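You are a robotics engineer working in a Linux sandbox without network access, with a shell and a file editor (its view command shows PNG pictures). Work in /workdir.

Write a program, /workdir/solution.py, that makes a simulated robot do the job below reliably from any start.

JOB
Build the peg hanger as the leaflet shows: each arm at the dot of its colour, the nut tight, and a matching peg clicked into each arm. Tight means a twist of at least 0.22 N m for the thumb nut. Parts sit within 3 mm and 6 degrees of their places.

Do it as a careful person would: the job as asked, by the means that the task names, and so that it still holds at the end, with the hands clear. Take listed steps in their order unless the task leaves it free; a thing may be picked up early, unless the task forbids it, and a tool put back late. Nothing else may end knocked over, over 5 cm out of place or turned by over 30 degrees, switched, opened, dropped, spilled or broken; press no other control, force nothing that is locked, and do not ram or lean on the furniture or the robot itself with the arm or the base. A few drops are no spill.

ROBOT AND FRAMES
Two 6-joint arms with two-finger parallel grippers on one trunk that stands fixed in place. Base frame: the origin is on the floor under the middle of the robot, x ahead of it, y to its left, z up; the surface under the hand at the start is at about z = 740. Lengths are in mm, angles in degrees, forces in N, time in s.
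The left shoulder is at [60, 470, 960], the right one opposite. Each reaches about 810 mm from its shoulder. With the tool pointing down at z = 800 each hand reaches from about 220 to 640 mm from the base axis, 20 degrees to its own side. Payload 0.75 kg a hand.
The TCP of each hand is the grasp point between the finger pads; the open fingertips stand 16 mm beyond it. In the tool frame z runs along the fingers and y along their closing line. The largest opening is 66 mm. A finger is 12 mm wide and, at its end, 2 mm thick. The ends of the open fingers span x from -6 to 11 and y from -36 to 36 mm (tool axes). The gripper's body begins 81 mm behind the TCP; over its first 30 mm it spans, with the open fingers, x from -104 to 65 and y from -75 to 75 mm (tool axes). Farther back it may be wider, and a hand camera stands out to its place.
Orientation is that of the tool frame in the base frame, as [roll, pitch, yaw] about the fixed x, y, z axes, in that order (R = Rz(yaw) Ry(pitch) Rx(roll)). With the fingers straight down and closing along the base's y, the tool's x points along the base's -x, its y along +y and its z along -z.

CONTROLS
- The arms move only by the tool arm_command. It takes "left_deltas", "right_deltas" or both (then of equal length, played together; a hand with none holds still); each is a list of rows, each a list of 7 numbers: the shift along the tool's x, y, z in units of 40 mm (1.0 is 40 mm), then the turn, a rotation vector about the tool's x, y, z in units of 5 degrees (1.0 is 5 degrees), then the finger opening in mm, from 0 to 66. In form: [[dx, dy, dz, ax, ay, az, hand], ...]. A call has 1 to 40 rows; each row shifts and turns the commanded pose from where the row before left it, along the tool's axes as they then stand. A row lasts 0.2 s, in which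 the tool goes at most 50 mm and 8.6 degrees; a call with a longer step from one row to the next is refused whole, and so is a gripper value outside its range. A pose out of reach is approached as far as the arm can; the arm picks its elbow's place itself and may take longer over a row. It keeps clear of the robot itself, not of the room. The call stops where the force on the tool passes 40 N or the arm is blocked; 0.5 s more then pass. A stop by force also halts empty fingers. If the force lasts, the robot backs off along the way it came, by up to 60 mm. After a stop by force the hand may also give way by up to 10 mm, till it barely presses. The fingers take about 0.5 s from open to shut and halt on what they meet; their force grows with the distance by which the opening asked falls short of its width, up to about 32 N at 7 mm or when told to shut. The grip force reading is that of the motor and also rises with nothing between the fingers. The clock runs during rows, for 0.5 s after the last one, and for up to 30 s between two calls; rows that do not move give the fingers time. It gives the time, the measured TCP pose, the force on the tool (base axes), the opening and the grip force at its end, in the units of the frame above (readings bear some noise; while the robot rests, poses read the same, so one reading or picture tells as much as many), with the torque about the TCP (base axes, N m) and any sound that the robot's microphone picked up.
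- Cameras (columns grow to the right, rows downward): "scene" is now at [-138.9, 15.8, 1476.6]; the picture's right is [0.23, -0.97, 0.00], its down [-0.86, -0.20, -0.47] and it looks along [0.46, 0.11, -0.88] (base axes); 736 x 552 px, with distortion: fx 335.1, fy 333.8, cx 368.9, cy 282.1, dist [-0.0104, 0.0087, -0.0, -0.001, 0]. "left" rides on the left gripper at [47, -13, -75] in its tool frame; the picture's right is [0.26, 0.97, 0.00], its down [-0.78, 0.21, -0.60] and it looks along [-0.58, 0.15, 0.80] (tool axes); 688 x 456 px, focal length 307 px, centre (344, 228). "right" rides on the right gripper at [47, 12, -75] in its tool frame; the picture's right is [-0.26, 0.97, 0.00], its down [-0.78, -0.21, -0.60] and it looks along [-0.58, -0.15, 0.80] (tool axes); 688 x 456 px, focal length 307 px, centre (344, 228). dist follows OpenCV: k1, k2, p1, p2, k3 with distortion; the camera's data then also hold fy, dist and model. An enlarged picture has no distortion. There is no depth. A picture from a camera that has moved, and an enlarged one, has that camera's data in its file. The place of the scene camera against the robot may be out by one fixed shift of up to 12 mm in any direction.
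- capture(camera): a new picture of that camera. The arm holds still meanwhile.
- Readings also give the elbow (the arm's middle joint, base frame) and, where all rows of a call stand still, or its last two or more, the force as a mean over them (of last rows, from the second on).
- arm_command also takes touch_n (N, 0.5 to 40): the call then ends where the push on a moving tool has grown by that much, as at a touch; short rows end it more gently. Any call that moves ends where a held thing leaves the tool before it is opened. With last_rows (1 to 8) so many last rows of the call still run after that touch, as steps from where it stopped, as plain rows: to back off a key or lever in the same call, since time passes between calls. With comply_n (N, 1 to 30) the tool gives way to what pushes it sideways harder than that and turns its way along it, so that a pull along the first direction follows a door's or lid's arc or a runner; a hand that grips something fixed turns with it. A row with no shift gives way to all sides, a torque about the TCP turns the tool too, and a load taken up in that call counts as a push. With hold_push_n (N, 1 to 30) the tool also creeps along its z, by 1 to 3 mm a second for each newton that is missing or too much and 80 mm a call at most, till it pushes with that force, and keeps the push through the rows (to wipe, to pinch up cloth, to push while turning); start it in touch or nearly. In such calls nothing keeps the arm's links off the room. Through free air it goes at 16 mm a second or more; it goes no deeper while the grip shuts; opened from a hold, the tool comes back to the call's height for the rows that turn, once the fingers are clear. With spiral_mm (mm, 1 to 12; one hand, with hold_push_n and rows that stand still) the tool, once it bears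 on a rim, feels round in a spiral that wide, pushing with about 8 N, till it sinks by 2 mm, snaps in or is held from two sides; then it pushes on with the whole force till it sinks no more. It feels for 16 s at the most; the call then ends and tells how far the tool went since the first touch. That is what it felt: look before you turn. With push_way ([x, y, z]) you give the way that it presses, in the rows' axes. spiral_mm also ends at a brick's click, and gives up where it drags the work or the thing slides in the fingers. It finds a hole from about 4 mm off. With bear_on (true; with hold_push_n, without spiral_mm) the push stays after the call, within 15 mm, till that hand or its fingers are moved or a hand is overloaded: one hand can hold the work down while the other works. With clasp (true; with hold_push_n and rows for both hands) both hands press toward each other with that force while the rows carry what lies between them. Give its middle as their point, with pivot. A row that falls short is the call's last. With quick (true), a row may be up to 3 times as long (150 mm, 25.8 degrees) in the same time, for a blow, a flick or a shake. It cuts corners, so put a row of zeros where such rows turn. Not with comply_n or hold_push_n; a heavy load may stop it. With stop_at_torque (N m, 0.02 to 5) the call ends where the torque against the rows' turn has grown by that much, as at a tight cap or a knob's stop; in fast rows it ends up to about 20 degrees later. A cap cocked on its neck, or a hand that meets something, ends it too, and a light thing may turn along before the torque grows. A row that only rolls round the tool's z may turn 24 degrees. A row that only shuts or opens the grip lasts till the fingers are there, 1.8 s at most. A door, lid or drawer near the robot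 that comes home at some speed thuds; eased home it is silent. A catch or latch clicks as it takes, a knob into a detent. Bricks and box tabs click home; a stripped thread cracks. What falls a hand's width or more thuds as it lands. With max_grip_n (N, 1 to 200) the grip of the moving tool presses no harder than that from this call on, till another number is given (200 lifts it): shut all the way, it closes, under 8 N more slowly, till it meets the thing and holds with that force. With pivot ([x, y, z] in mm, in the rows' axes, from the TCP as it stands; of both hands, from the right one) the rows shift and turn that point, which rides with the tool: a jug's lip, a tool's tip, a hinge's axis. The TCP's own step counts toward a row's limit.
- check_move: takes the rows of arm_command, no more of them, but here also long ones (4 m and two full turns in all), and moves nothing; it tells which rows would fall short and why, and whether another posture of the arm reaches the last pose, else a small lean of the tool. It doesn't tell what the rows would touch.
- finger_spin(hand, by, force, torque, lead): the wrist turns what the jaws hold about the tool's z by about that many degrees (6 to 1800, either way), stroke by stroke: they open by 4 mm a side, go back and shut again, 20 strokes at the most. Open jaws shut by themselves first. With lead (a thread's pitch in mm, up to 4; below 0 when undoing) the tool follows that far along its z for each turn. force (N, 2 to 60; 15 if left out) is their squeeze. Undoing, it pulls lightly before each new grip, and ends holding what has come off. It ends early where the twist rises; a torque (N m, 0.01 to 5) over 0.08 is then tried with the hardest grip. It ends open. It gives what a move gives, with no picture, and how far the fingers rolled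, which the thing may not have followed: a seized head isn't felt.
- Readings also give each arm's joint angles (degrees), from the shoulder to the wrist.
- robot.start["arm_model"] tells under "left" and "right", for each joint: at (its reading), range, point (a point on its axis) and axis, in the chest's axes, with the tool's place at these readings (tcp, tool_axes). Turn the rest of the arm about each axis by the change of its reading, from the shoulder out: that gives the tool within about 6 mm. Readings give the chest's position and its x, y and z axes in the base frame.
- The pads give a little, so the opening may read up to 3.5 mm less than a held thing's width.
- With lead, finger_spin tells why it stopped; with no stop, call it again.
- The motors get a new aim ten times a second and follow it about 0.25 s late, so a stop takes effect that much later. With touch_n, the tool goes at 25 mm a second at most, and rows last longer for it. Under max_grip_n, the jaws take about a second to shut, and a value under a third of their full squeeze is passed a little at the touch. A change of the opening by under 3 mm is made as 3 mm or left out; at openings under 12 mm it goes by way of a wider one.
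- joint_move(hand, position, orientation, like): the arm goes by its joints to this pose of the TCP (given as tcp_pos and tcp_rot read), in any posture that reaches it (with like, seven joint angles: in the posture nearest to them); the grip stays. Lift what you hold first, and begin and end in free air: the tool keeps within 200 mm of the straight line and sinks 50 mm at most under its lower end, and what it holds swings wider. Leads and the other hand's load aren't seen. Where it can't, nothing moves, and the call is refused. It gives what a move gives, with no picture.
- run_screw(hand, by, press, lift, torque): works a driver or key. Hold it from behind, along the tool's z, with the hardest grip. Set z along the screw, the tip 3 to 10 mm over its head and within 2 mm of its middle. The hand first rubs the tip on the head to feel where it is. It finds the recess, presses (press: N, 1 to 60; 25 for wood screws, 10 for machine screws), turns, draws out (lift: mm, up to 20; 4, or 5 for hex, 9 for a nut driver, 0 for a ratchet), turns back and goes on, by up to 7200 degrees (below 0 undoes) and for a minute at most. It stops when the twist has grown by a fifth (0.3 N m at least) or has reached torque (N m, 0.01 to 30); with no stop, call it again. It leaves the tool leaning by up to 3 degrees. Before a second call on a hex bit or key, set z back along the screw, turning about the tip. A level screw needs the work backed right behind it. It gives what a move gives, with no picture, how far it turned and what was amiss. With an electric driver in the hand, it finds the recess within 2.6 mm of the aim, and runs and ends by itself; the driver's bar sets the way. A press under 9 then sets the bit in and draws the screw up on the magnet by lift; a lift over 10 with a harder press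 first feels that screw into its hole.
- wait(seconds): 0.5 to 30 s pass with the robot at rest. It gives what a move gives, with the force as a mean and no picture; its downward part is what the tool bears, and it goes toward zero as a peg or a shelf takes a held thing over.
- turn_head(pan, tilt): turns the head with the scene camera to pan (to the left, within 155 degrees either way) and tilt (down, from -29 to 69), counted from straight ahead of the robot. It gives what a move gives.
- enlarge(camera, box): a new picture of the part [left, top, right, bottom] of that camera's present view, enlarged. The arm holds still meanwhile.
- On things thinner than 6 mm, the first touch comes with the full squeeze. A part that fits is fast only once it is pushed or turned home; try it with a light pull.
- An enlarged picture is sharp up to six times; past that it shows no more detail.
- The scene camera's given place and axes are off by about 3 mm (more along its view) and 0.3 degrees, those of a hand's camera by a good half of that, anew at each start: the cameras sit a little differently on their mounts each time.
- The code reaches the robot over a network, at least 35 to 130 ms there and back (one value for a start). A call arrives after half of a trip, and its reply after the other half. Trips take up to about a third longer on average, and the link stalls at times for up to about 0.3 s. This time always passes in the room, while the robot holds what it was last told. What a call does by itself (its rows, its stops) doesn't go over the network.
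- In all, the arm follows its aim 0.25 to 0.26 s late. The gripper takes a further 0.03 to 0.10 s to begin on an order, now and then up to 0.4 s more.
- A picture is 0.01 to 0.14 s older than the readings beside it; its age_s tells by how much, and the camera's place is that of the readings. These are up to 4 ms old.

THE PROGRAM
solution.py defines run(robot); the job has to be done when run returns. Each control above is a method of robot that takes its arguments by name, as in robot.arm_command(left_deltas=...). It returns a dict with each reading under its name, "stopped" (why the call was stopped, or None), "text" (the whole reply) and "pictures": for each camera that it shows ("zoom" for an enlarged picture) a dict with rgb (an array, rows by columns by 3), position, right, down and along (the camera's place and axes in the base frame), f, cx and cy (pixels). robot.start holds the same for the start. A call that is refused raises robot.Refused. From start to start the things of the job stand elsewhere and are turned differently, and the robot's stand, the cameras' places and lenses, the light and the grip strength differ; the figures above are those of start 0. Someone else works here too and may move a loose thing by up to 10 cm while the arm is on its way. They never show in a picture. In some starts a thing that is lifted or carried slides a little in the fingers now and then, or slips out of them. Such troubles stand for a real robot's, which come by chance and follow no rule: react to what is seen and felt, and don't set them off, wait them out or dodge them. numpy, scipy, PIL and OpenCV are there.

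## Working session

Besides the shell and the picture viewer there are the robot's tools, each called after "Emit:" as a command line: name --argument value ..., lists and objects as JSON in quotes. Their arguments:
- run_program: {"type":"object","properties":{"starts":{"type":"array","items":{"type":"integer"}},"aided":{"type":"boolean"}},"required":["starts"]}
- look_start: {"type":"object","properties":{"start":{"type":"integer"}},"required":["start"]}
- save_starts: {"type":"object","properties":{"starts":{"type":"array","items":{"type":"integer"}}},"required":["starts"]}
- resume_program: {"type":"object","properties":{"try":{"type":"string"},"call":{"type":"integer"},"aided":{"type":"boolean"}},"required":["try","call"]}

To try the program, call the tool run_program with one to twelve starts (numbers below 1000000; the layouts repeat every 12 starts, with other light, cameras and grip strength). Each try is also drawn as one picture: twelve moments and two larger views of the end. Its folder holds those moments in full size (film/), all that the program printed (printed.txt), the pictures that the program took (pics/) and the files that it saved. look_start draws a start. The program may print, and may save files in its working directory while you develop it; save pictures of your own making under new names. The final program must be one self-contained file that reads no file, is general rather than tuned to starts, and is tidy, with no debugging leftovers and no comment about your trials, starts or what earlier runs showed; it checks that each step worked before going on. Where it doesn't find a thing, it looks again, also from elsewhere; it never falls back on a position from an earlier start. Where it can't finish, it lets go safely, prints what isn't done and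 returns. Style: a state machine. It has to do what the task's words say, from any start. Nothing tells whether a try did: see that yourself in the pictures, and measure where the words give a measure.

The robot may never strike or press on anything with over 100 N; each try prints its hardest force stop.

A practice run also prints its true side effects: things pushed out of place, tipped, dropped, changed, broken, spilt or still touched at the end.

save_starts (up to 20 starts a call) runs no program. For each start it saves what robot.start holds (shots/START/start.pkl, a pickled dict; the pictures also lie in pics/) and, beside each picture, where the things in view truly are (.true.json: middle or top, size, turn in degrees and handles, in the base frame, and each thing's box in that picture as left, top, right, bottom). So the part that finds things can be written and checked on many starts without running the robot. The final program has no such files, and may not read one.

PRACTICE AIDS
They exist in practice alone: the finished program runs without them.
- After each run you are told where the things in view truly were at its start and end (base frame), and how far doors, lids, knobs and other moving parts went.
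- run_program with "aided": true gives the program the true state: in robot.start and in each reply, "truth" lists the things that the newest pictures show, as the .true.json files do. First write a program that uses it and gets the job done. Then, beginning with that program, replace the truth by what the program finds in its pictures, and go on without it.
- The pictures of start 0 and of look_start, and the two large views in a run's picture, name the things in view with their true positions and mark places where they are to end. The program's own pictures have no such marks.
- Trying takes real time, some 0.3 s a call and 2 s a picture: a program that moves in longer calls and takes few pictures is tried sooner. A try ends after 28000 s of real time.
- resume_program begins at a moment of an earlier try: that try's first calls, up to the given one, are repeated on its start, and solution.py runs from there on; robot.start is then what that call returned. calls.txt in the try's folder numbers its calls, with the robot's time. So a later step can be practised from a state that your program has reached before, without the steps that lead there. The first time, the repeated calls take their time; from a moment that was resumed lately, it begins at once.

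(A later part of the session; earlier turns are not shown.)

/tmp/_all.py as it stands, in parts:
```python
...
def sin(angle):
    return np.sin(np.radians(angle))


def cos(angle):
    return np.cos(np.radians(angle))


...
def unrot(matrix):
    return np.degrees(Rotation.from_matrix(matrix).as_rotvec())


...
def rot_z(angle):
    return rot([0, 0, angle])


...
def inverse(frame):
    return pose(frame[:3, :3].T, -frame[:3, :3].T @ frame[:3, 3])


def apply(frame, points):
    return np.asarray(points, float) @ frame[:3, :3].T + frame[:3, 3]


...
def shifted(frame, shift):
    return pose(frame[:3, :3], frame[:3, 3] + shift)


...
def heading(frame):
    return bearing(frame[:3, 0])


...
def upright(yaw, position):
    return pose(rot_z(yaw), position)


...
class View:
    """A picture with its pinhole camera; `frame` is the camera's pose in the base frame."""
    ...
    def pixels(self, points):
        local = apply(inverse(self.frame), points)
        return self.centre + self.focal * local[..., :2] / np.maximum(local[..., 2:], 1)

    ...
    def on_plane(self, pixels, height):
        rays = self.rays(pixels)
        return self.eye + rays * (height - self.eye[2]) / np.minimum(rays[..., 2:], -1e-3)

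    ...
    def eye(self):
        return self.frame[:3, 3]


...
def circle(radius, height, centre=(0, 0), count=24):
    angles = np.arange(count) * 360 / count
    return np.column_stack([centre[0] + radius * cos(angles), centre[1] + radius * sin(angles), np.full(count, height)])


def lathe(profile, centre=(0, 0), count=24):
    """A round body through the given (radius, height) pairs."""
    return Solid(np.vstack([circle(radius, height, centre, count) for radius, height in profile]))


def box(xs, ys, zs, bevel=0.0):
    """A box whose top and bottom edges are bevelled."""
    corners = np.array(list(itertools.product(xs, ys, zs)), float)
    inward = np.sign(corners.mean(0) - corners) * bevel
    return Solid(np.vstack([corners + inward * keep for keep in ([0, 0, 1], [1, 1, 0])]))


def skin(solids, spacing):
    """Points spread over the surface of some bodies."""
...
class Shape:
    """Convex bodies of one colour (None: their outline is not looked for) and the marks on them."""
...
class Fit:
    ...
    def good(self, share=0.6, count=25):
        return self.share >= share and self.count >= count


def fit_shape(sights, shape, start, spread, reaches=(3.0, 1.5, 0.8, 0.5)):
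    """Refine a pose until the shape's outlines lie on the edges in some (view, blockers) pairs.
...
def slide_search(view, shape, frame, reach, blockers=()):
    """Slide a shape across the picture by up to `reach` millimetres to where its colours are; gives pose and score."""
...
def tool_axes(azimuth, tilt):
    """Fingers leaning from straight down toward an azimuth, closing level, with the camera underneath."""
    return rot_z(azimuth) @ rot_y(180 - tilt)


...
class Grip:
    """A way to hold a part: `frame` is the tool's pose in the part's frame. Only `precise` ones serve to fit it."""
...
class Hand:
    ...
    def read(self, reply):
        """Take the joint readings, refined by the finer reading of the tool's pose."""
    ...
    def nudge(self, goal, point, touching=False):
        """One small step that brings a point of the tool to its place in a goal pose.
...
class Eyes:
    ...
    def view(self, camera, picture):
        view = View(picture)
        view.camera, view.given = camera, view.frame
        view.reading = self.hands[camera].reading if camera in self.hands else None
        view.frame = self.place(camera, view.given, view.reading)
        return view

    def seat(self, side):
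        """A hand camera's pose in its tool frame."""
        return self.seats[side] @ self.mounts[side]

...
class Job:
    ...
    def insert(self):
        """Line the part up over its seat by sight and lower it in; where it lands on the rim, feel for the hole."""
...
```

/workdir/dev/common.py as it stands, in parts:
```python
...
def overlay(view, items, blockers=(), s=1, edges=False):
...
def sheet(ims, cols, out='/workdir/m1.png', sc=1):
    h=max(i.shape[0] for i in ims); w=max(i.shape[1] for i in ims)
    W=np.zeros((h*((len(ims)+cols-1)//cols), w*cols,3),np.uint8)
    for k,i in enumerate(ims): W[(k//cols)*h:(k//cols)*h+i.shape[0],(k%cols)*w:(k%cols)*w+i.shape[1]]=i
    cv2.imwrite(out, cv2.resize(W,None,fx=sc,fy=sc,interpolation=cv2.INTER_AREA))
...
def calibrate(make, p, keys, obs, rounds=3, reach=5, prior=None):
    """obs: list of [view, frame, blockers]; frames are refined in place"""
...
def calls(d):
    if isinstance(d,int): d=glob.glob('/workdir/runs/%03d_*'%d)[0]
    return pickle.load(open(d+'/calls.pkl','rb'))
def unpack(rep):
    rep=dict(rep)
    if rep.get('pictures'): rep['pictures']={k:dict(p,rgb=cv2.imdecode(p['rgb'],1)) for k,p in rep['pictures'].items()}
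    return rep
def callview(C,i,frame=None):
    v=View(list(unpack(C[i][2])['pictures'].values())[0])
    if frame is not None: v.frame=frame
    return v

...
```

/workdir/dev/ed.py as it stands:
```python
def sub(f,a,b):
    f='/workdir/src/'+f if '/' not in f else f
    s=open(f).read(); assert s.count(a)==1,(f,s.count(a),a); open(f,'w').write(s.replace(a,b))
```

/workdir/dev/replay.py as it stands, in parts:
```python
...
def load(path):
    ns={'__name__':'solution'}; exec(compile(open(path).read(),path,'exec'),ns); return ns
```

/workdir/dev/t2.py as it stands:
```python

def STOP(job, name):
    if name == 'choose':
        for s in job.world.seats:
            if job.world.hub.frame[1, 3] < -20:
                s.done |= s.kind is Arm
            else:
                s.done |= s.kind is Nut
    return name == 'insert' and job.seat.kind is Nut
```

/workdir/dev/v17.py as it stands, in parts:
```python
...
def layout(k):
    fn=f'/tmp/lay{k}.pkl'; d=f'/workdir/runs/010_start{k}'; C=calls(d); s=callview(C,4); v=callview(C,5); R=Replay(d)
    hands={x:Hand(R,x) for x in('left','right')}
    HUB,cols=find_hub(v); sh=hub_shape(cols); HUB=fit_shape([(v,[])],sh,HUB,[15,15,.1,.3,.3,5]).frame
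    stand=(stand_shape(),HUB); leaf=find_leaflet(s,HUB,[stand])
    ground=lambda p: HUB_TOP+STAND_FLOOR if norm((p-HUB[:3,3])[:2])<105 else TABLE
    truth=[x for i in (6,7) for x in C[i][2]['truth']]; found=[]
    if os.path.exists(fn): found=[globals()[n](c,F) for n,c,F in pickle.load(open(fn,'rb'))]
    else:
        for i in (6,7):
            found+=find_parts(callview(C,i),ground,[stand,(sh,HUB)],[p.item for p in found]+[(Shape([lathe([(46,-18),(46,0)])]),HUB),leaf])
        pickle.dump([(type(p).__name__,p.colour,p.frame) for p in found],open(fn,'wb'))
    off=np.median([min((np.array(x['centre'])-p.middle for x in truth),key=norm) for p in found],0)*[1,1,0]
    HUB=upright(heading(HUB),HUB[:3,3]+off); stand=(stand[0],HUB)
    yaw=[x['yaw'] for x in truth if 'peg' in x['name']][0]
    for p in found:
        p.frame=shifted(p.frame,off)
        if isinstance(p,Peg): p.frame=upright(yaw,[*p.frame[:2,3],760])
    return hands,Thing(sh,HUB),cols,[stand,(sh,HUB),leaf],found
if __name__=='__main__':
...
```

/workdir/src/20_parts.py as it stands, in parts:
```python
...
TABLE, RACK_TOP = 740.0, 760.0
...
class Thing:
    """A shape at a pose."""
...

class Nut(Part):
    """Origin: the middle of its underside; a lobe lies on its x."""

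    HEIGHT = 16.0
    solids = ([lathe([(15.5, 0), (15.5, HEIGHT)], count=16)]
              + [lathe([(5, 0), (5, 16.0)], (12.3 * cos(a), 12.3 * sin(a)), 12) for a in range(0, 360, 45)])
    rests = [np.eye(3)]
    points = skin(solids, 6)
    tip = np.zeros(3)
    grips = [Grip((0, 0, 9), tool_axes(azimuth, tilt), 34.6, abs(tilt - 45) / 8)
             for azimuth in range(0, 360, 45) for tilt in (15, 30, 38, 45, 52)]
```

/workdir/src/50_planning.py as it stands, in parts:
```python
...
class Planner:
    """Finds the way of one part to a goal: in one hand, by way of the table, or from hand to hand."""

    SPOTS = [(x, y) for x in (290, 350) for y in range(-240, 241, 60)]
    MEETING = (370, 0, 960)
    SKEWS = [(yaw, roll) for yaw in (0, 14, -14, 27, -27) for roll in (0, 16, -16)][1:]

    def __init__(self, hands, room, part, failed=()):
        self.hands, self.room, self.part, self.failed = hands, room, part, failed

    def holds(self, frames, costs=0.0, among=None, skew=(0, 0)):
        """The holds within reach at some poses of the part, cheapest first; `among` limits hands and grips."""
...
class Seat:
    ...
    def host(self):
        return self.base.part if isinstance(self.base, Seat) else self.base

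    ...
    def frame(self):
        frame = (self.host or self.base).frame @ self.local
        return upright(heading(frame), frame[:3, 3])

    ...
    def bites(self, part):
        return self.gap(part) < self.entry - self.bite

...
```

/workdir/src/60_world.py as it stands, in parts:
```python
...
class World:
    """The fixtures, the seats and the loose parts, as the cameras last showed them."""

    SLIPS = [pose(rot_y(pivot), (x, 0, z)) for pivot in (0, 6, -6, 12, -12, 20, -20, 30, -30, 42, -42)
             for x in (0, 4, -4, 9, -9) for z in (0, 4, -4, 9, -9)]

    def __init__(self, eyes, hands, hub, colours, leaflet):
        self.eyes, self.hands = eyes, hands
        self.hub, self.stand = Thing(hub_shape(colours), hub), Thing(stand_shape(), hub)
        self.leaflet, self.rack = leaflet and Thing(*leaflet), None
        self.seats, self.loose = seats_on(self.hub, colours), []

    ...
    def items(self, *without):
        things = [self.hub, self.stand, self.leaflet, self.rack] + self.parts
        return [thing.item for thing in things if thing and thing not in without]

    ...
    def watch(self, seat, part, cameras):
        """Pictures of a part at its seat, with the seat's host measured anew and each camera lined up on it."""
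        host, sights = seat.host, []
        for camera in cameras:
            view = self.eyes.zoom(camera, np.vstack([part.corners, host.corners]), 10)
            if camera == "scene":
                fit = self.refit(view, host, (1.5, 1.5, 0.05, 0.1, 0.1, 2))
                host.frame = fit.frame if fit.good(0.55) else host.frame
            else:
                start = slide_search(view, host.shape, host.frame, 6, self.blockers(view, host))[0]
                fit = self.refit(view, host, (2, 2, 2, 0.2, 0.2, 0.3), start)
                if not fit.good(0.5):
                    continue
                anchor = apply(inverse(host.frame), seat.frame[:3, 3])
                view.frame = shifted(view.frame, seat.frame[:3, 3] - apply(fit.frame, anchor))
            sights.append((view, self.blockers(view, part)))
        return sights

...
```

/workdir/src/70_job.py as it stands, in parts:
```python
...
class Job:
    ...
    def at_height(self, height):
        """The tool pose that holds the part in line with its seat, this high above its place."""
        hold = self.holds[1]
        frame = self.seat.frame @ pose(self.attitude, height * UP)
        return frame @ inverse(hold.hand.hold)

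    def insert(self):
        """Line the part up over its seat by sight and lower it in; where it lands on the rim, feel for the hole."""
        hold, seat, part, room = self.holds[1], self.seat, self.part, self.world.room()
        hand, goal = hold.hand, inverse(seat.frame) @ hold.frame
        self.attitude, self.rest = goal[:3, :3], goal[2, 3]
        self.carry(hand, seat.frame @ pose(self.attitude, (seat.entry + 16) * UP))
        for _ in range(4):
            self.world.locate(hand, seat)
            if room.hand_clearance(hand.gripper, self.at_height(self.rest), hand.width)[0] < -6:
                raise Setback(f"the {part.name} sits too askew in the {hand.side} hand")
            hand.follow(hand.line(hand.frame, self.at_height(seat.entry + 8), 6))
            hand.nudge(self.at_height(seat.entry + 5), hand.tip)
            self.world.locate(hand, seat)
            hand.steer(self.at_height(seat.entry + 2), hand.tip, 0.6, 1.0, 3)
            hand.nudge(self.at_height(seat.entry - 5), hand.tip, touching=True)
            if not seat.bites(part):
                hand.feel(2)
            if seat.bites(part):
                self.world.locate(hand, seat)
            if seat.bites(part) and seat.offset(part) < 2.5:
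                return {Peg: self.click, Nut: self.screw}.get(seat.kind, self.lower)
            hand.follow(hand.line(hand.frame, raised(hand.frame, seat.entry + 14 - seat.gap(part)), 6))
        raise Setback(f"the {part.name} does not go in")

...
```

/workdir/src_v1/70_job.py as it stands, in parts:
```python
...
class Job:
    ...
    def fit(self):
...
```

View /workdir/m1.png

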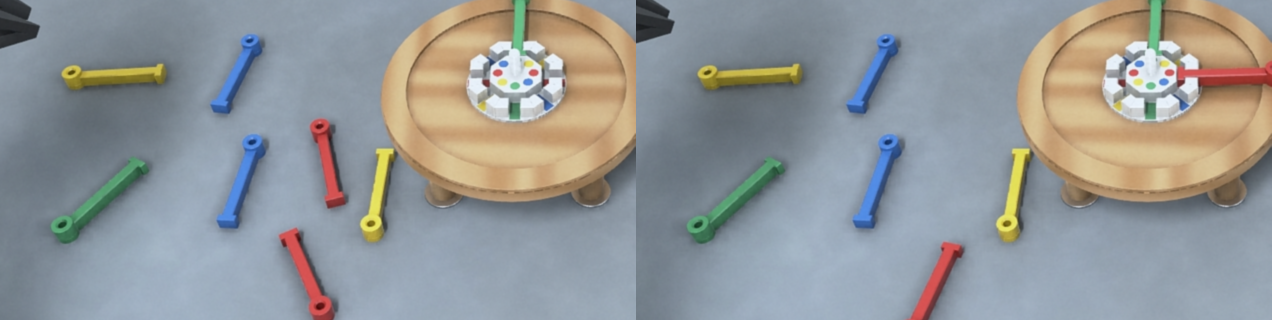

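```bash
cd /workdir; sed -E 's/right hand would fall short: row [0-9, ]+//' runs/019_start0/printed.txt | cut -c1-150; cat > /tmp/s.py <<'EOF'
import sys; sys.path.insert(0,'/workdir/dev')
from common import *
C=calls('/workdir/runs/019_start0')
ims=[]
for i in (3,5):
    v=callview(C,i); im=v.rgb.astype(np.uint8)[:,:,::-1].copy()
    for z in (740,850,960):
        for p in v.pixels(circle(150,z,count=60)): cv2.circle(im,tuple(int(x) for x in np.clip(p,-999,3000)),1,(255,0,255),-1)
    ims.append(im)
sheet(ims,2)
EOF
python3 /tmp/s.py
```

```text
(0, 0, 0, 760) (row 17: the arm would meet the robot's body; short by 6.0 mm and 0.0 degrees; no clear posture reaches the last pose from here)
(0, 0, 0, 830) (row 22: the arm would meet the robot's body; short by 10.0 mm and 0.0 degrees; no clear posture reaches the last pose from here)
(0, 0, 0, 900) every row is in reach
(0, 0, 0, 1000) (row 1: the arm is stretched; short by 11.0 mm and 4.0 degrees; another posture of the arm reaches the last pose)
(0, 0, -120, 830) (row 22: the arm would meet the robot's body; short by 10.0 mm and 0.0 degrees; no clear posture reaches the last pose from here)
(0, 0, -200, 830) (row 22: the arm would meet the robot's body; short by 10.0 mm and 0.0 degrees; no clear posture reaches the last pose from here)
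(90, 0, 0, 830) (row 19: the arm would meet the robot's body; short by 11.0 mm and 0.0 degrees; no clear posture reaches the last pose from here)
(90, 45, 0, 830) (row 18: the arm would meet the robot's body; short by 10.0 mm and 0.0 degrees; no clear posture reaches the last pose from here)
(90, 45, -150, 830) (row 18: the arm would meet the robot's body; short by 11.0 mm and 0.0 degrees; no clear posture reaches the last pose from here)
(0, 45, 0, 830) (row 1: joint 4 at its end (1 is at the shoulder); short by 167.0 mm and 44.0 degrees; no clear posture reaches the last pose from her
(0, 45, -150, 830) (row 1: joint 4 at its end (1 is at the shoulder); short by 96.0 mm and 36.0 degrees; no clear posture reaches the last pose from h
(0, 45, 0, 950) (row 1: the arm can't take that pose from this posture; short by 157.0 mm and 45.0 degrees; another posture of the arm reaches the las
(0, 45, -250, 830) (row 1: joint 4 at its end (1 is at the shoulder); short by 58.0 mm and 29.0 degrees; no clear posture reaches the last pose from h
(45, 45, 0, 800) (row 1: joint 4, 6 at its end (1 is at the shoulder); short by 49.0 mm and 8.0 degrees; no clear posture reaches the last pose from h
(90, 80, 0, 960) (row 34: joint 4, 6 at its end (1 is at the shoulder); short by 11.0 mm and 2.0 degrees; another posture of the arm reaches the last 
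(45, 80, 0, 960) (row 1: joint 6 at its end (1 is at the shoulder); short by 59.0 mm and 10.0 degrees; another posture of the arm reaches the last pos
(110, 45, -200, 830) (row 19: the arm would meet the robot's body; short by 8.0 mm and 0.0 degrees; no clear posture reaches the last pose from here)
real time 16
```

View /workdir/m1.png

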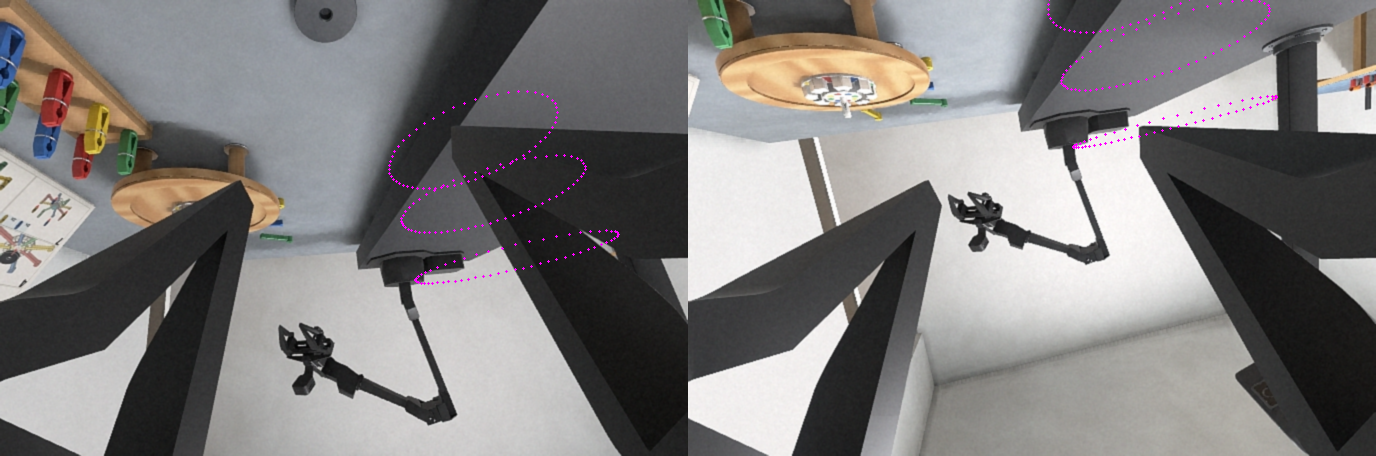

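```bash
cd /workdir; cat > /tmp/s.py <<'EOF'
import sys; sys.path.insert(0,'/workdir/dev')
from common import *
C=calls('/workdir/runs/019_start0')
v3=callview(C,3); v5=callview(C,5); s=View(unpack(C[0][2])['pictures']['scene'])
for z in (800,820,830,840,850,860,880):
    print(z, v3.on_plane(np.array([[361,250],[545,2]]),z)[:,:2].ravel().round(), v5.on_plane(np.array([[1020-688,112],[1073-688,2]]),z)[:,:2].ravel().round(), s.on_plane(np.array([[152,245],[400,292],[690,347]]),z)[:,:2].ravel().round())
EOF
python3 /tmp/s.py; sed -n '/^def calibrate/,$p' dev/common.py; grep -n "platform\|plate" -r src | head
```

```text
800 [ 145.  402.  120. -314.] [120. 475. 163. -86.] [ 191.  632.  201.   22.  212. -587.]
820 [ 163.  328.  140. -327.] [ 144.  377.  182. -126.] [ 181.  613.  191.   22.  201. -569.]
830 [ 171.  290.  149. -333.] [ 155.  329.  191. -145.] [ 176.  604.  186.   22.  196. -560.]
840 [ 180.  253.  159. -340.] [ 167.  280.  201. -165.] [ 171.  595.  181.   21.  191. -551.]
850 [ 189.  216.  169. -346.] [ 179.  231.  211. -185.] [ 166.  586.  176.   21.  186. -542.]
860 [ 198.  178.  179. -353.] [ 191.  183.  220. -204.] [ 162.  577.  171.   21.  181. -533.]
880 [ 215.  104.  198. -366.] [ 214.   86.  239. -244.] [ 152.  559.  161.   21.  170. -515.]
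def calibrate(make, p, keys, obs, rounds=3, reach=5, prior=None):
    """obs: list of [view, frame, blockers]; frames are refined in place"""
    for it in range(rounds):
        sh=make(p); data=[]
        for v,F,bl in obs:
            pts=[]
            for _,px,n,_l,c in visible_outlines(v,sh,F,bl):
                o,ok=find_edges(v,px,n,c,reach); pts.append(np.c_[(px+n*o[:,None]),n*4][ok])
            data.append(np.vstack(pts))
        cache={}
        def one(sh,i,d):
            v,F,bl=obs[i]; F=F@untwist(d)
            M=np.vstack([np.c_[px,n*4] for _,px,n,_l,c in visible_outlines(v,sh,F,[])])
            j=cKDTree(M).query(data[i])[1]
            return ((data[i][:,:2]-M[j,:2])*M[j,2:]/4).sum(1)
        x=np.array([p[k] for k in keys]); D=np.zeros((len(obs),6))
        for gn in range(2):
            sh=make(dict(p,**dict(zip(keys,x)))); r0=[one(sh,i,D[i]) for i in range(len(obs))]; r=np.concatenate(r0)
            J=np.zeros((len(r),len(keys)+6*len(obs)))
            for a,k in enumerate(keys):
                x2=x.copy(); x2[a]+=.05; s2=make(dict(p,**dict(zip(keys,x2))))
                J[:,a]=(np.concatenate([one(s2,i,D[i]) for i in range(len(obs))])-r)/.05
            o=0
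            for i in range(len(obs)):
                for a in range(6):
                    d=D[i].copy(); d[a]+=.03; J[o:o+len(r0[i]),len(keys)+6*i+a]=(one(sh,i,d)-r0[i])/.03
                o+=len(r0[i])
            w=1/(1+(r/1.0)**2); w[np.abs(J).max(1)>40]=0
            A=J.T@(J*w[:,None])+np.eye(J.shape[1])*2; s=-np.linalg.solve(A,J.T@(w*r))
            x+=s[:len(keys)]; D+=s[len(keys):].reshape(-1,6)
        p.update(zip(keys,x))
        for i in range(len(obs)): obs[i][1]=obs[i][1]@untwist(D[i])
        print('rms',np.sqrt(np.median(r**2)).round(2),{k:round(float(p[k]),2) for k in keys})
    print('sd',np.sqrt(np.diag(np.linalg.inv(A)))[:len(keys)]*.5)
def silhouette(v,sh,F,s=1):
    im=np.zeros((int(v.height*s),int(v.width*s)),np.uint8)
    for so in sh.solids:
        cv2.fillConvexPoly(im,cv2.convexHull((v.pixels(apply(F,so.corners))*s).round().astype(np.int32)),1)
    return im
def coarse(v,sh,F,R=80):
    m=silhouette(v,sh,F).astype(np.float32); t=cv2.copyMakeBorder(v.map(sh.colour)*2-1,R,R,R,R,cv2.BORDER_CONSTANT,value=0)
    c=cv2.matchTemplate(t,m,cv2.TM_CCORR); s=np.array(cv2.minMaxLoc(c)[3])-R
    c=v.pixels(apply(F,sh.corners.mean(0))); return pose(None,v.eye)@pose(turn_onto(v.rays(c),v.rays(c+s)))@pose(None,-v.eye)@F

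def calls(d):
    if isinstance(d,int): d=glob.glob('/workdir/runs/%03d_*'%d)[0]
    return pickle.load(open(d+'/calls.pkl','rb'))
def unpack(rep):
    rep=dict(rep)
    if rep.get('pictures'): rep['pictures']={k:dict(p,rgb=cv2.imdecode(p['rgb'],1)) for k,p in rep['pictures'].items()}
    return rep
def callview(C,i,frame=None):
    v=View(list(unpack(C[i][2])['pictures'].values())[0])
    if frame is not None: v.frame=frame
    return v

def snap(d,name=None,index=-1,call=None):
    """(namespace, job) restored from a state snapshot of a run"""
    from replay import Replay, load
    d=glob.glob('/workdir/runs/'+d+'*')[0]; L=[l for l in pickle.load(open(d+'/log.pkl','rb')) if l['kind']=='state' and (name is None or l['name']==name) and (call is None or l['call']<=call)]
    ns=load('/workdir/solution.py'); R=Replay(d); ns['REC']=R; l=L[index]; R.calls=[0]*(l['call']+1)
    return ns, ns['restore'](l['data']), l
src/10_vision.py:339:        score = score + cv2.matchTemplate(evidence, 1.5 * mask - 0.5 * cv2.dilate(mask, np.ones((7, 7))), cv2.TM_CCORR)
```

```bash
cd /workdir; cat > dev/cal_nut.py <<'EOF'
from common import *
d=glob.glob('/workdir/runs/018_start3')[0]; C=calls(d); L=pickle.load(open(d+'/log.pkl','rb'))
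F=[l for l in L if l['kind']=='fit' and l['colour']=='teal']
def make(p):
    z0,H,b=p['z0'],p['H'],.5
    return Shape([lathe([(p['rb'],0),(p['rb'],z0+1)],count=32),lathe([(p['rc'],z0),(p['rc'],H-b),(p['rc']-b,H)],count=16)]+[lathe([(p['r']-b,z0),(p['r'],z0+b),(p['r'],H-b),(p['r']-b,H)],((p['R']-p['r'])*cos(a),(p['R']-p['r'])*sin(a)),16) for a in range(0,360,45)],'teal')
p=dict(z0=2.5,H=18,rb=15,rc=16.6,r=5,R=18.6)
obs=[]
for f in F:
    v=callview(C,f['call'],f['cam']); fr=f['prior']; fr=upright(heading(f['frame']),[*fr[:2,3],740])
    fr=slide_search(v,make(p),fr,10)[0]
    fr=fit_shape([(v,[])],make(p),fr,(1,1,1,.3,.3,6)).frame; obs.append([v,fr,[]])
calibrate(make,p,['z0','H','rb','rc','r','R'],obs,rounds=4,reach=6)
for v,fr,_ in obs: print(fr[:3,3],unrot(fr[:3,:3]),fit_shape([(v,[])],make(p),fr,(1,1,1,.3,.3,6)).share)
sheet([cv2.resize(overlay(v,[(make(p),fr)])[100:400,180:540],None,fx=1.6,fy=1.6) for v,fr,_ in [obs[0],obs[4]]],2)
EOF
cd dev; python3 cal_nut.py
```

```text
rms 0.52 {'z0': 3.32, 'H': 17.93, 'rb': 13.66, 'rc': 16.64, 'r': 5.37, 'R': 18.55}
rms 0.42 {'z0': 3.89, 'H': 17.99, 'rb': 12.89, 'rc': 16.69, 'r': 5.75, 'R': 18.52}
rms 0.37 {'z0': 4.12, 'H': 18.01, 'rb': 12.5, 'rc': 16.71, 'r': 5.86, 'R': 18.54}
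rms 0.32 {'z0': 4.3, 'H': 18.09, 'rb': 12.26, 'rc': 16.73, 'r': 5.95, 'R': 18.56}
sd [0.06 0.06 0.07 0.01 0.02 0.01]
[ 426.96 -473.64  737.9 ] [ -0.03   0.19 -12.4 ] 0.9360641897954584
[ 429.3  -476.56  737.3 ] [  0.03   0.13 -12.54] 0.9540919641016575
[ 427.71 -483.23  737.57] [ -0.15   0.04 -12.56] 0.9117872932968313
[ 426.84 -474.12  737.25] [  0.01   0.1  -12.41] 0.9882324720014343
[ 426.84 -473.66  738.69] [ -0.02   0.11 -12.47] 0.9732227536970771
[ 428.82 -476.83  736.61] [  0.1    0.2  -12.41] 0.9682888424444636
[ 427.33 -483.08  737.02] [ -0.07   0.04 -12.18] 0.9884728586719347
[ 426.87 -474.1   736.5 ] [  0.33   0.06 -12.35] 0.9889266822646395
```

View /workdir/m1.png

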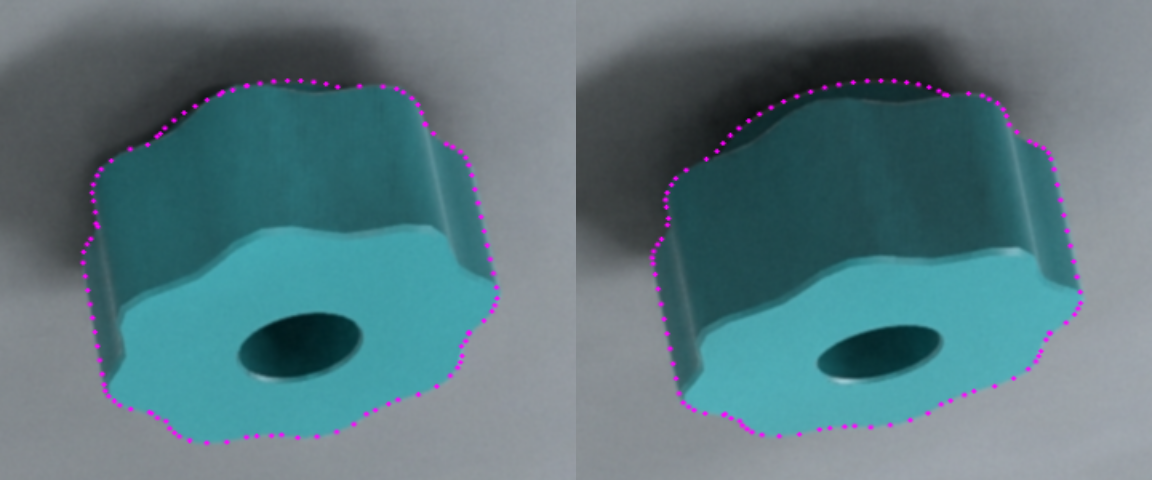

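```bash
cd /workdir; cat > /tmp/p1.py <<'EOF'
import sys; sys.path.insert(0,'/workdir/dev')
from ed import sub
s=open('/workdir/src/20_parts.py').read(); i=s.index('class Nut(Part)')
open('/workdir/src/20_parts.py','w').write(s[:i]+'''class Nut(Part):
    """Origin: the middle of its underside; a lobe lies on its x."""

    HEIGHT = 17.6
    solids = ([lathe([(12, 0), (12, 5)]), lathe([(16.15, 4), (16.15, HEIGHT - 0.3)], count=16)]
              + [lathe([(5.7, 4.2), (5.7, 17.3)], (12.3 * cos(a), 12.3 * sin(a)), 16) for a in range(0, 360, 45)])
    rests = [np.eye(3)]
    points = skin(solids, 6)
    tip = np.zeros(3)
    grips = [Grip(rot_z(azimuth) @ (3, 0, 8), tool_axes(azimuth, tilt), 34.5, abs(tilt - 45) / 8)
             for azimuth in np.arange(22.5, 360, 45) for tilt in (15, 30, 38, 45, 52)]
''')
sub('60_world.py','''    SLIPS = [''','''    PLATFORM = Thing(Shape([box((-200, 185), (-700, 700), (TABLE, 865))]), np.eye(4))
    SLIPS = [''')
sub('60_world.py','things = [self.hub,','things = [self.PLATFORM, self.hub,')
sub('60_world.py','''                if not fit.good(0.5):
                    continue
                anchor = apply(inverse(host.frame), seat.frame[:3, 3])
                view.frame = shifted(view.frame, seat.frame[:3, 3] - apply(fit.frame, anchor))
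''','''                if fit.good(0.5):
                    anchor = apply(inverse(host.frame), seat.frame[:3, 3])
                    view.frame = shifted(view.frame, seat.frame[:3, 3] - apply(fit.frame, anchor))
''')
sub('50_planning.py','for x in (290, 350) for y','for x in (305, 360, 420) for y')
sub('70_job.py','''            hand.nudge(self.at_height(seat.entry - 5), hand.tip, touching=True)
            if not seat.bites(part):
''','''            for depth in (5, 7):
                if not seat.bites(part):
                    hand.nudge(self.at_height(seat.entry - depth), hand.tip, touching=True)
            if not seat.bites(part):
''')
sub('/workdir/dev/v17.py','[stand,(sh,HUB),leaf],found','[World.PLATFORM.item,stand,(sh,HUB),leaf],found')
EOF
python3 /tmp/p1.py; sh dev/mk.sh trace.py t2.py; cd dev; python3 v17.py 14 12 13 14 15 16 17 18 19 20 21 22 23 | cut -c1-220
```

```text
layout 0 [521.  52.] 18
  time 3
layout 1 [521.  -0.] 18
  time 3
layout 2 [521.  -0.] 18
  green arm   179 17.4 0.3s [648. 132.] L(91,11 az-74 t26 b30 w56 c9.1)(27, 16) L(91,11 az-90 t15 b96 w29 c0.5) R(53,7 az59 t29 b56 w29 c0.2) R(53,7 az0 t30 b49 w57 c1.1) 
  time 3
layout 3 [521. -49.] 18
  time 2
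layout 4 [521.   0.] 18
  time 3
layout 5 [520. 101.] 18
  time 3
layout 6 [520. -50.] 18
  time 2
layout 7 [523.   1.] 18
  time 2
layout 8 [571.  50.] 18
  time 2
layout 9 [571.  -1.] 18
  green arm     0 14.3 1.0s [304. 303.] L(53,7 az127 t0 b121 w28 c0.4) L(53,7 az-80 t0 b102 w38 c0.2) R(3,12 az100 t58 b61 w35 c1.5) R(3,12 az0 t58 b26 w51 c6.7) 
  time 3
layout 10 [571.   1.] 18
  green arm     0 14.3 0.8s [530. 405.] L(53,7 az-159 t0 b76 w51 c0.3) L(53,7 az-60 t0 b57 w61 c0.0) R(3,12 az119 t58 b81 w60 c1.5) R(3,12 az0 t58 b25 w51 c6.9) 
  blue arm   -134 16.2 0.2s [765. 326.] L(91,11 az-20 t44 b38 w24 c7.7)(27, -16) L(91,11 az-30 t34 b59 w35 c0.8) R(53,7 az-60 t29 b66 w72 c1.1) R(53,7 az45 t29 b63 w34 c0.1) 
  green peg     0 17.1 0.1s [ 574. -200.] R(0,51 az79 t38 b65 w49 c1.0) R(0,51 az59 t38 b72 w42 c0.1) L(0,22 az-120 t61 b60 w75 c1.2) L(0,22 az-37 t61 b22 w17 c9.5) yaw-37
  time 3
layout 11 [570.   0.] 18
  green arm     0 14.1 0.8s [409. 416.] L(53,7 az-103 t0 b108 w35 c0.1) L(53,7 az-60 t0 b57 w61 c0.0) R(3,12 az119 t58 b81 w60 c1.5) R(3,12 az0 t58 b25 w51 c6.9) 
  green arm  -179 14.5 0.4s [647. 162.] L(91,11 az2 t41 b44 w33 c4.8)(0, -16) L(91,11 az-74 t34 b55 w26 c0.5) R(53,7 az120 t49 b77 w58 c1.4) R(53,7 az0 t49 b53 w51 c1.3) 
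  green peg     0 17.1 0.1s [ 615. -190.] R(0,51 az61 t38 b61 w39 c0.8) R(0,51 az59 t38 b72 w42 c0.1) L(0,22 az-120 t61 b60 w75 c1.2) L(0,22 az-37 t61 b21 w17 c9.6) yaw-37
  time 3
```

Emit:
run_program --starts '[0,3]'

```text
start 0: the program ran to its end; ended at 577 s after 430 calls; force stops 2, the hardest at 62 N; side effects: none; picture: runs/020_start0/film.png
truly, at the start (base frame, mm): hanger arm middle [618.0, 296.0, 749.0], turned 5.0 degrees; hanger arm middle [444.0, 181.0, 749.0], turned 179.0 degrees; hanger arm middle [438.0, 443.0, 749.0], turned 150.0 degrees; hanger arm middle [603.0, 351.0, 749.0], turned -8.0 degrees; hanger arm middle [482.0, 236.0, 749.0], turned 18.0 degrees; hanger arm middle [600.0, 480.0, 749.0], turned 94.0 degrees; hanger arm middle [655.0, 192.0, 749.0], turned -72.0 degrees; hanger arm middle [460.0, 314.0, 749.0], turned -4.0 degrees; clamping disc middle [316.0, -251.0, 744.0], turned -135.0 degrees; swivel peg middle [579.0, -193.0, 785.0], turned -82.0 degrees; swivel peg middle [641.0, -233.0, 785.0], turned -82.0 degrees; swivel peg middle [566.0, -98.0, 785.0], turned -82.0 degrees; swivel peg middle [628.0, -138.0, 785.0], turned -82.0 degrees; swivel peg middle [622.0, -90.0, 785.0], turned -82.0 degrees; swivel peg middle [573.0, -145.0, 785.0], turned -82.0 degrees; swivel peg middle [635.0, -186.0, 785.0], turned -82.0 degrees
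truly, at the end (base frame, mm): hanger arm middle [524.0, -24.0, 828.0], turned -85.0 degrees; hanger arm middle [467.0, 103.0, 828.0], turned 136.0 degrees; hanger arm middle [445.0, 49.0, 828.0], turned -179.0 degrees; hanger arm middle [469.0, -4.0, 828.0], turned -132.0 degrees; hanger arm middle [520.0, 126.0, 828.0], turned 89.0 degrees; hanger arm middle [574.0, -2.0, 828.0], turned -45.0 degrees; hanger arm middle [595.0, 51.0, 828.0], turned 0.0 degrees; hanger arm middle [574.0, 103.0, 828.0], turned 44.0 degrees; clamping disc middle [521.0, 50.0, 837.0], turned -133.0 degrees; swivel peg middle [526.0, -67.0, 863.0], turned -79.0 degrees; swivel peg middle [639.0, -234.0, 785.0], turned -83.0 degrees; swivel peg middle [566.0, -98.0, 785.0], turned -83.0 degrees; swivel peg middle [627.0, -139.0, 785.0], turned -83.0 degrees; swivel peg middle [621.0, -91.0, 785.0], turned -83.0 degrees; swivel peg middle [572.0, -146.0, 785.0], turned -83.0 degrees; swivel peg middle [697.0, -185.0, 747.0], turned -93.0 degrees
0.62  0.05 -0.16  0.28]
[409 540s]    follow 20 [-1.56  0.13 -1.95 -0.3   0.34 -0.05] bias [-0.14  0.15 -0.28  0.42  0.23 -0.31]
[409 540s] == survey
[411 540s] == choose
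[411 540s] == take green peg 2 R(0,44 az4 t33 b53) R(0,44 az59 t29 b63) L(0,22 az-120 t69 b63) L(0,22 az-58 t69 b55)
[412 545s]    follow 13 [-3.32 -2.5  -4.21 -0.34  0.38 -0.04] bias [ 0.    0.24 -1.16  0.31  0.35 -0.33]
[413 545s]    fit r green 132 0.67 75 [-0.27 -0.15 -0.3   0.99 -0.44  1.66]
[414 546s]    follow 4 [-2.7   1.86  0.95  0.19 -0.26  0.22] bias [-0.11  0.59 -1.08  0.33  0.75 -0.48]
[415 547s]    nudge [-1.71 -0.16 -1.99  0.   -0.06  0.21] dq [-0.22  0.93 -0.05 -0.2  -0.62  0.1 ] way [-1  1  1 -1 -1  1] bias [-0.19  0.46 -1.03  0.21  0.32 -0.3 ] Fz 3.2
[416 548s]    nudge [-0.46 -1.74 -2.28 -0.01  0.09  0.11] dq [-0.22  0.54 -0.23  0.1  -0.21 -0.1 ] way [-1  1  1 -1 -1  1] bias [-0.06  0.21 -0.81 -0.16 -0.16  0.18] Fz 1.9
[417 549s]    nudge [ 0.58  0.65 -0.7  -0.01 -0.73 -0.03] dq [ 0.33 -0.    0.01 -1.24 -0.44  1.33] way [ 1  1  1 -1 -1  1] bias [-0.02  0.21 -0.81 -0.32  0.12  0.31] Fz 1.1
[418 550s]    fingers 0 0.0 [-0.07  0.7   0.31  0.05 -0.05  0.  ]
Setback: the right hand missed the green peg
[418 550s] == recover
[419 551s]    fingers 12.0 12.0 [ 0.14 -0.09 -0.04 -0.09  0.06 -0.05]
[420 555s]    follow 16 [-0.24  0.36 -1.83 -0.48  0.45  0.07] bias [-0.34 -0.1   0.12  0.73  0.27 -0.63]
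[420 555s] == survey
[422 555s] == choose
[422 555s] == take red peg -85 R(0,22 az10 t40 b62) R(0,22 az4 t38 b57)
[423 561s]    follow 15 [-0.81 -0.29 -2.47  0.07  0.14 -0.04] bias [ 0.   -0.02 -0.4   0.07  0.31 -0.32]
[424 561s]    fit r red 132 0.48 35 [ 0.56 10.06  8.03 -4.15  1.6   4.63]
Setback: the red peg is not where it was
[424 561s] == recover
[425 566s]    follow 19 [-0.55 -0.92 -2.36 -0.27  0.11 -0.06] bias [ 0.07 -0.06 -0.26  0.15  0.24  0.23]
[425 566s] == survey
[427 566s] == choose
[427 566s] == take red peg -85 R(0,22 az8 t48 b68) R(0,22 az4 t45 b64)
[428 572s]    follow 17 [-1.12  0.9  -0.72  0.15  0.16  0.06] bias [ 0.    0.   -0.08 -0.16  0.1  -0.06]
[429 572s]    fit r red 132 0.41 29 [-2.43 -5.45 -1.09 -5.6   2.2   3.1 ]
Setback: the red peg is not where it was
[429 572s] == finish
[430 577s]    follow 20 [ 0.73 -0.64 -1.37 -0.41  0.44 -0.02] bias [-0.16 -0.25  0.33  0.69  0.14 -0.61]
Not done: green peg (step 6), red peg (step 6), red peg (step 6), green peg (step 6), yellow peg (step 7), blue peg (step 7), blue peg (step 7), yellow peg (step 7)
real time 1117

start 3: the program ran to its end; ended at 107 s after 71 calls; force stops 0; side effects: ph nut is still touched; picture: runs/020_start3/film.png
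truly, at the start (base frame, mm): hanger arm middle [583.0, 184.0, 749.0], turned -2.0 degrees; hanger arm middle [361.0, 14.0, 749.0], turned 28.0 degrees; hanger arm middle [269.0, 269.0, 749.0], turned -166.0 degrees; hanger arm middle [495.0, 293.0, 749.0], turned -5.0 degrees; hanger arm middle [459.0, 234.0, 749.0], turned 1.0 degrees; hanger arm middle [742.0, 320.0, 749.0], turned -141.0 degrees; hanger arm middle [522.0, 95.0, 749.0], turned -24.0 degrees; hanger arm middle [366.0, 127.0, 749.0], turned 8.0 degrees; clamping disc middle [371.0, -255.0, 744.0], turned 102.0 degrees; swivel peg middle [536.0, -281.0, 785.0], turned -89.0 degrees; swivel peg middle [593.0, -328.0, 785.0], turned -89.0 degrees; swivel peg middle [534.0, -185.0, 785.0], turned -89.0 degrees; swivel peg middle [591.0, -232.0, 785.0], turned -89.0 degrees; swivel peg middle [590.0, -184.0, 785.0], turned -89.0 degrees; swivel peg middle [535.0, -233.0, 785.0], turned -89.0 degrees; swivel peg middle [592.0, -280.0, 785.0], turned -89.0 degrees
truly, at the end (base frame, mm): hanger arm middle [583.0, 184.0, 749.0], turned -2.0 degrees; hanger arm middle [361.0, 14.0, 749.0], turned 28.0 degrees; hanger arm middle [269.0, 269.0, 749.0], turned -166.0 degrees; hanger arm middle [495.0, 293.0, 749.0], turned -5.0 degrees; hanger arm middle [459.0, 234.0, 749.0], turned 1.0 degrees; hanger arm middle [742.0, 320.0, 749.0], turned -141.0 degrees; hanger arm middle [522.0, 95.0, 749.0], turned -24.0 degrees; hanger arm middle [366.0, 127.0, 749.0], turned 8.0 degrees; clamping disc middle [520.0, -52.0, 837.0], turned 99.0 degrees; swivel peg middle [536.0, -281.0, 785.0], turned -89.0 degrees; swivel peg middle [593.0, -328.0, 785.0], turned -89.0 degrees; swivel peg middle [534.0,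 -185.0, 785.0], turned -89.0 degrees; swivel peg middle [591.0, -232.0, 785.0], turned -89.0 degrees; swivel peg middle [590.0, -184.0, 785.0], turned -89.0 degrees; swivel peg middle [535.0, -233.0, 785.0], turned -89.0 degrees; swivel peg middle [592.0, -280.0, 785.0], turned -89.0 degrees
0.02  0.62 -2.4   0.51 -0.07]
[55 90s]    fit s+l dark 192 0.44 66 [ 1.38 -2.26 -0.52  2.36 -1.07 -0.23]
[55 90s]    fit s+l dark 192 0.49 79 [ 2.05  0.58 -0.57  0.64 -0.46 -0.02]
[55 90s]    fit s+l dark 192 0.44 66 [ 1.25 -2.87 -0.43 -3.43  0.47 -0.24]
[55 90s]    located tip [-1.49 -1.41  0.29] turn [-0.98  0.18 -0.78]
[55 90s] == lower
[55 90s] == let_go
[56 92s]    fingers 66.0 66.1 [ 0.01  0.   -0.09  0.    0.04 -0.08]
[58 94s]    follow 4 [-1.13 -3.04 -8.08 -0.29  0.54 -0.39] bias [0. 0. 0. 0. 0. 0.]
[59 97s]    follow 10 [-1.54 -0.53 -4.22 -0.33  0.52  0.1 ] bias [-0.01 -0.2  -0.34  0.41  0.16  0.06]
[59 97s] == check
[60 97s]    fit s hub 40 0.0 0 [0. 0. 0. 0. 0. 0.]
[61 97s]    fit l hub 40 0.0 0 [0. 0. 0. 0. 0. 0.]
[62 97s]    fit r hub 40 0.0 0 [0. 0. 0. 0. 0. 0.]
[62 97s]    fit s+l+r dark 192 0.62 279 [-0.11 -1.45 -0.05 -0.12  0.13 -0.35]
[62 97s]    fit s+l+r dark 192 0.63 282 [ 1.36  0.01 -0.26  0.83 -0.1  -0.61]
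[62 97s]    fit s+l+r dark 192 0.19 84 [-0.17 -0.93 -1.56  5.84  3.97 -8.12]
[62 97s]    fit s+l+r dark 192 0.04 19 [-0.22  0.13  0.93  0.99 -0.28  0.95]
[62 97s]    inspected True dark disc gap -0.06 off 1.43 turn [-0.15  0.11 -1.47]
[62 97s] == choose
[62 97s] == take teal nut -1 R(1,8 az99 t44 b91) R(1,8 az66 t45 b69)
[63 101s]    follow 8 [-0.54  0.66  0.95 -0.28 -0.13  0.09] bias [ 0.    0.38 -0.11  0.11  0.25 -0.04]
[64 101s]    fit r teal 336 0.97 82 [ 0.49  0.29  0.41 -0.31  0.36  1.36]
[65 102s]    follow 4 [ 0.08 -1.7   1.45 -0.25 -0.05  0.07] bias [ 0.    0.26  0.06  0.34 -0.11 -0.17]
[66 103s]    nudge [ 0.46 -0.41 -0.33 -0.26 -0.    0.07] dq [ 0.19  1.16 -0.24  0.31 -0.76 -0.48] way [ 1  1 -1  1 -1 -1] bias [-0.06  0.25  0.18  0.52 -0.   -0.31] Fz 4.4
[67 104s]    nudge [ 1.25 -0.43  0.51 -0.17 -0.27 -0.12] dq [-0.06  0.46 -0.04  0.38 -0.45 -0.5 ] way [-1  1 -1  1 -1 -1] bias [-0.06  0.38  0.2   0.44  0.2  -0.27] Fz 3.4
[68 104s]    nudge [ 1.4  -0.6  -0.18 -0.04 -0.45 -0.15] dq [-0.09  0.12  0.02  0.18 -0.08 -0.32] way [-1  1 -1 -1  1 -1] bias [0.02 0.41 0.18 0.18 0.5  0.07] Fz 2.9
[69 105s]    nudge [-1.62  0.72 -0.57  0.3   0.31  0.35] dq [ 0.1   0.25 -0.08 -0.38  0.68  0.21] way [ 1  1 -1 -1  1  1] bias [-0.    0.18  0.26  0.32  0.11  0.16] Fz 1.9
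[70 106s]    nudge [-1.04  0.57 -0.36  0.33  0.59 -0.2 ] dq [-0.07  0.02 -0.03  0.18  0.01  0.48] way [-1  1 -1  1  1  1] bias [ 0.01  0.18  0.08  0.23  0.11 -0.19] Fz 3.1
[71 107s]    fingers 0 34.6 [ 0.75 -0.24  0.41  0.14 -0.07 -0.31]
[71 107s] == insert
real time 214
```

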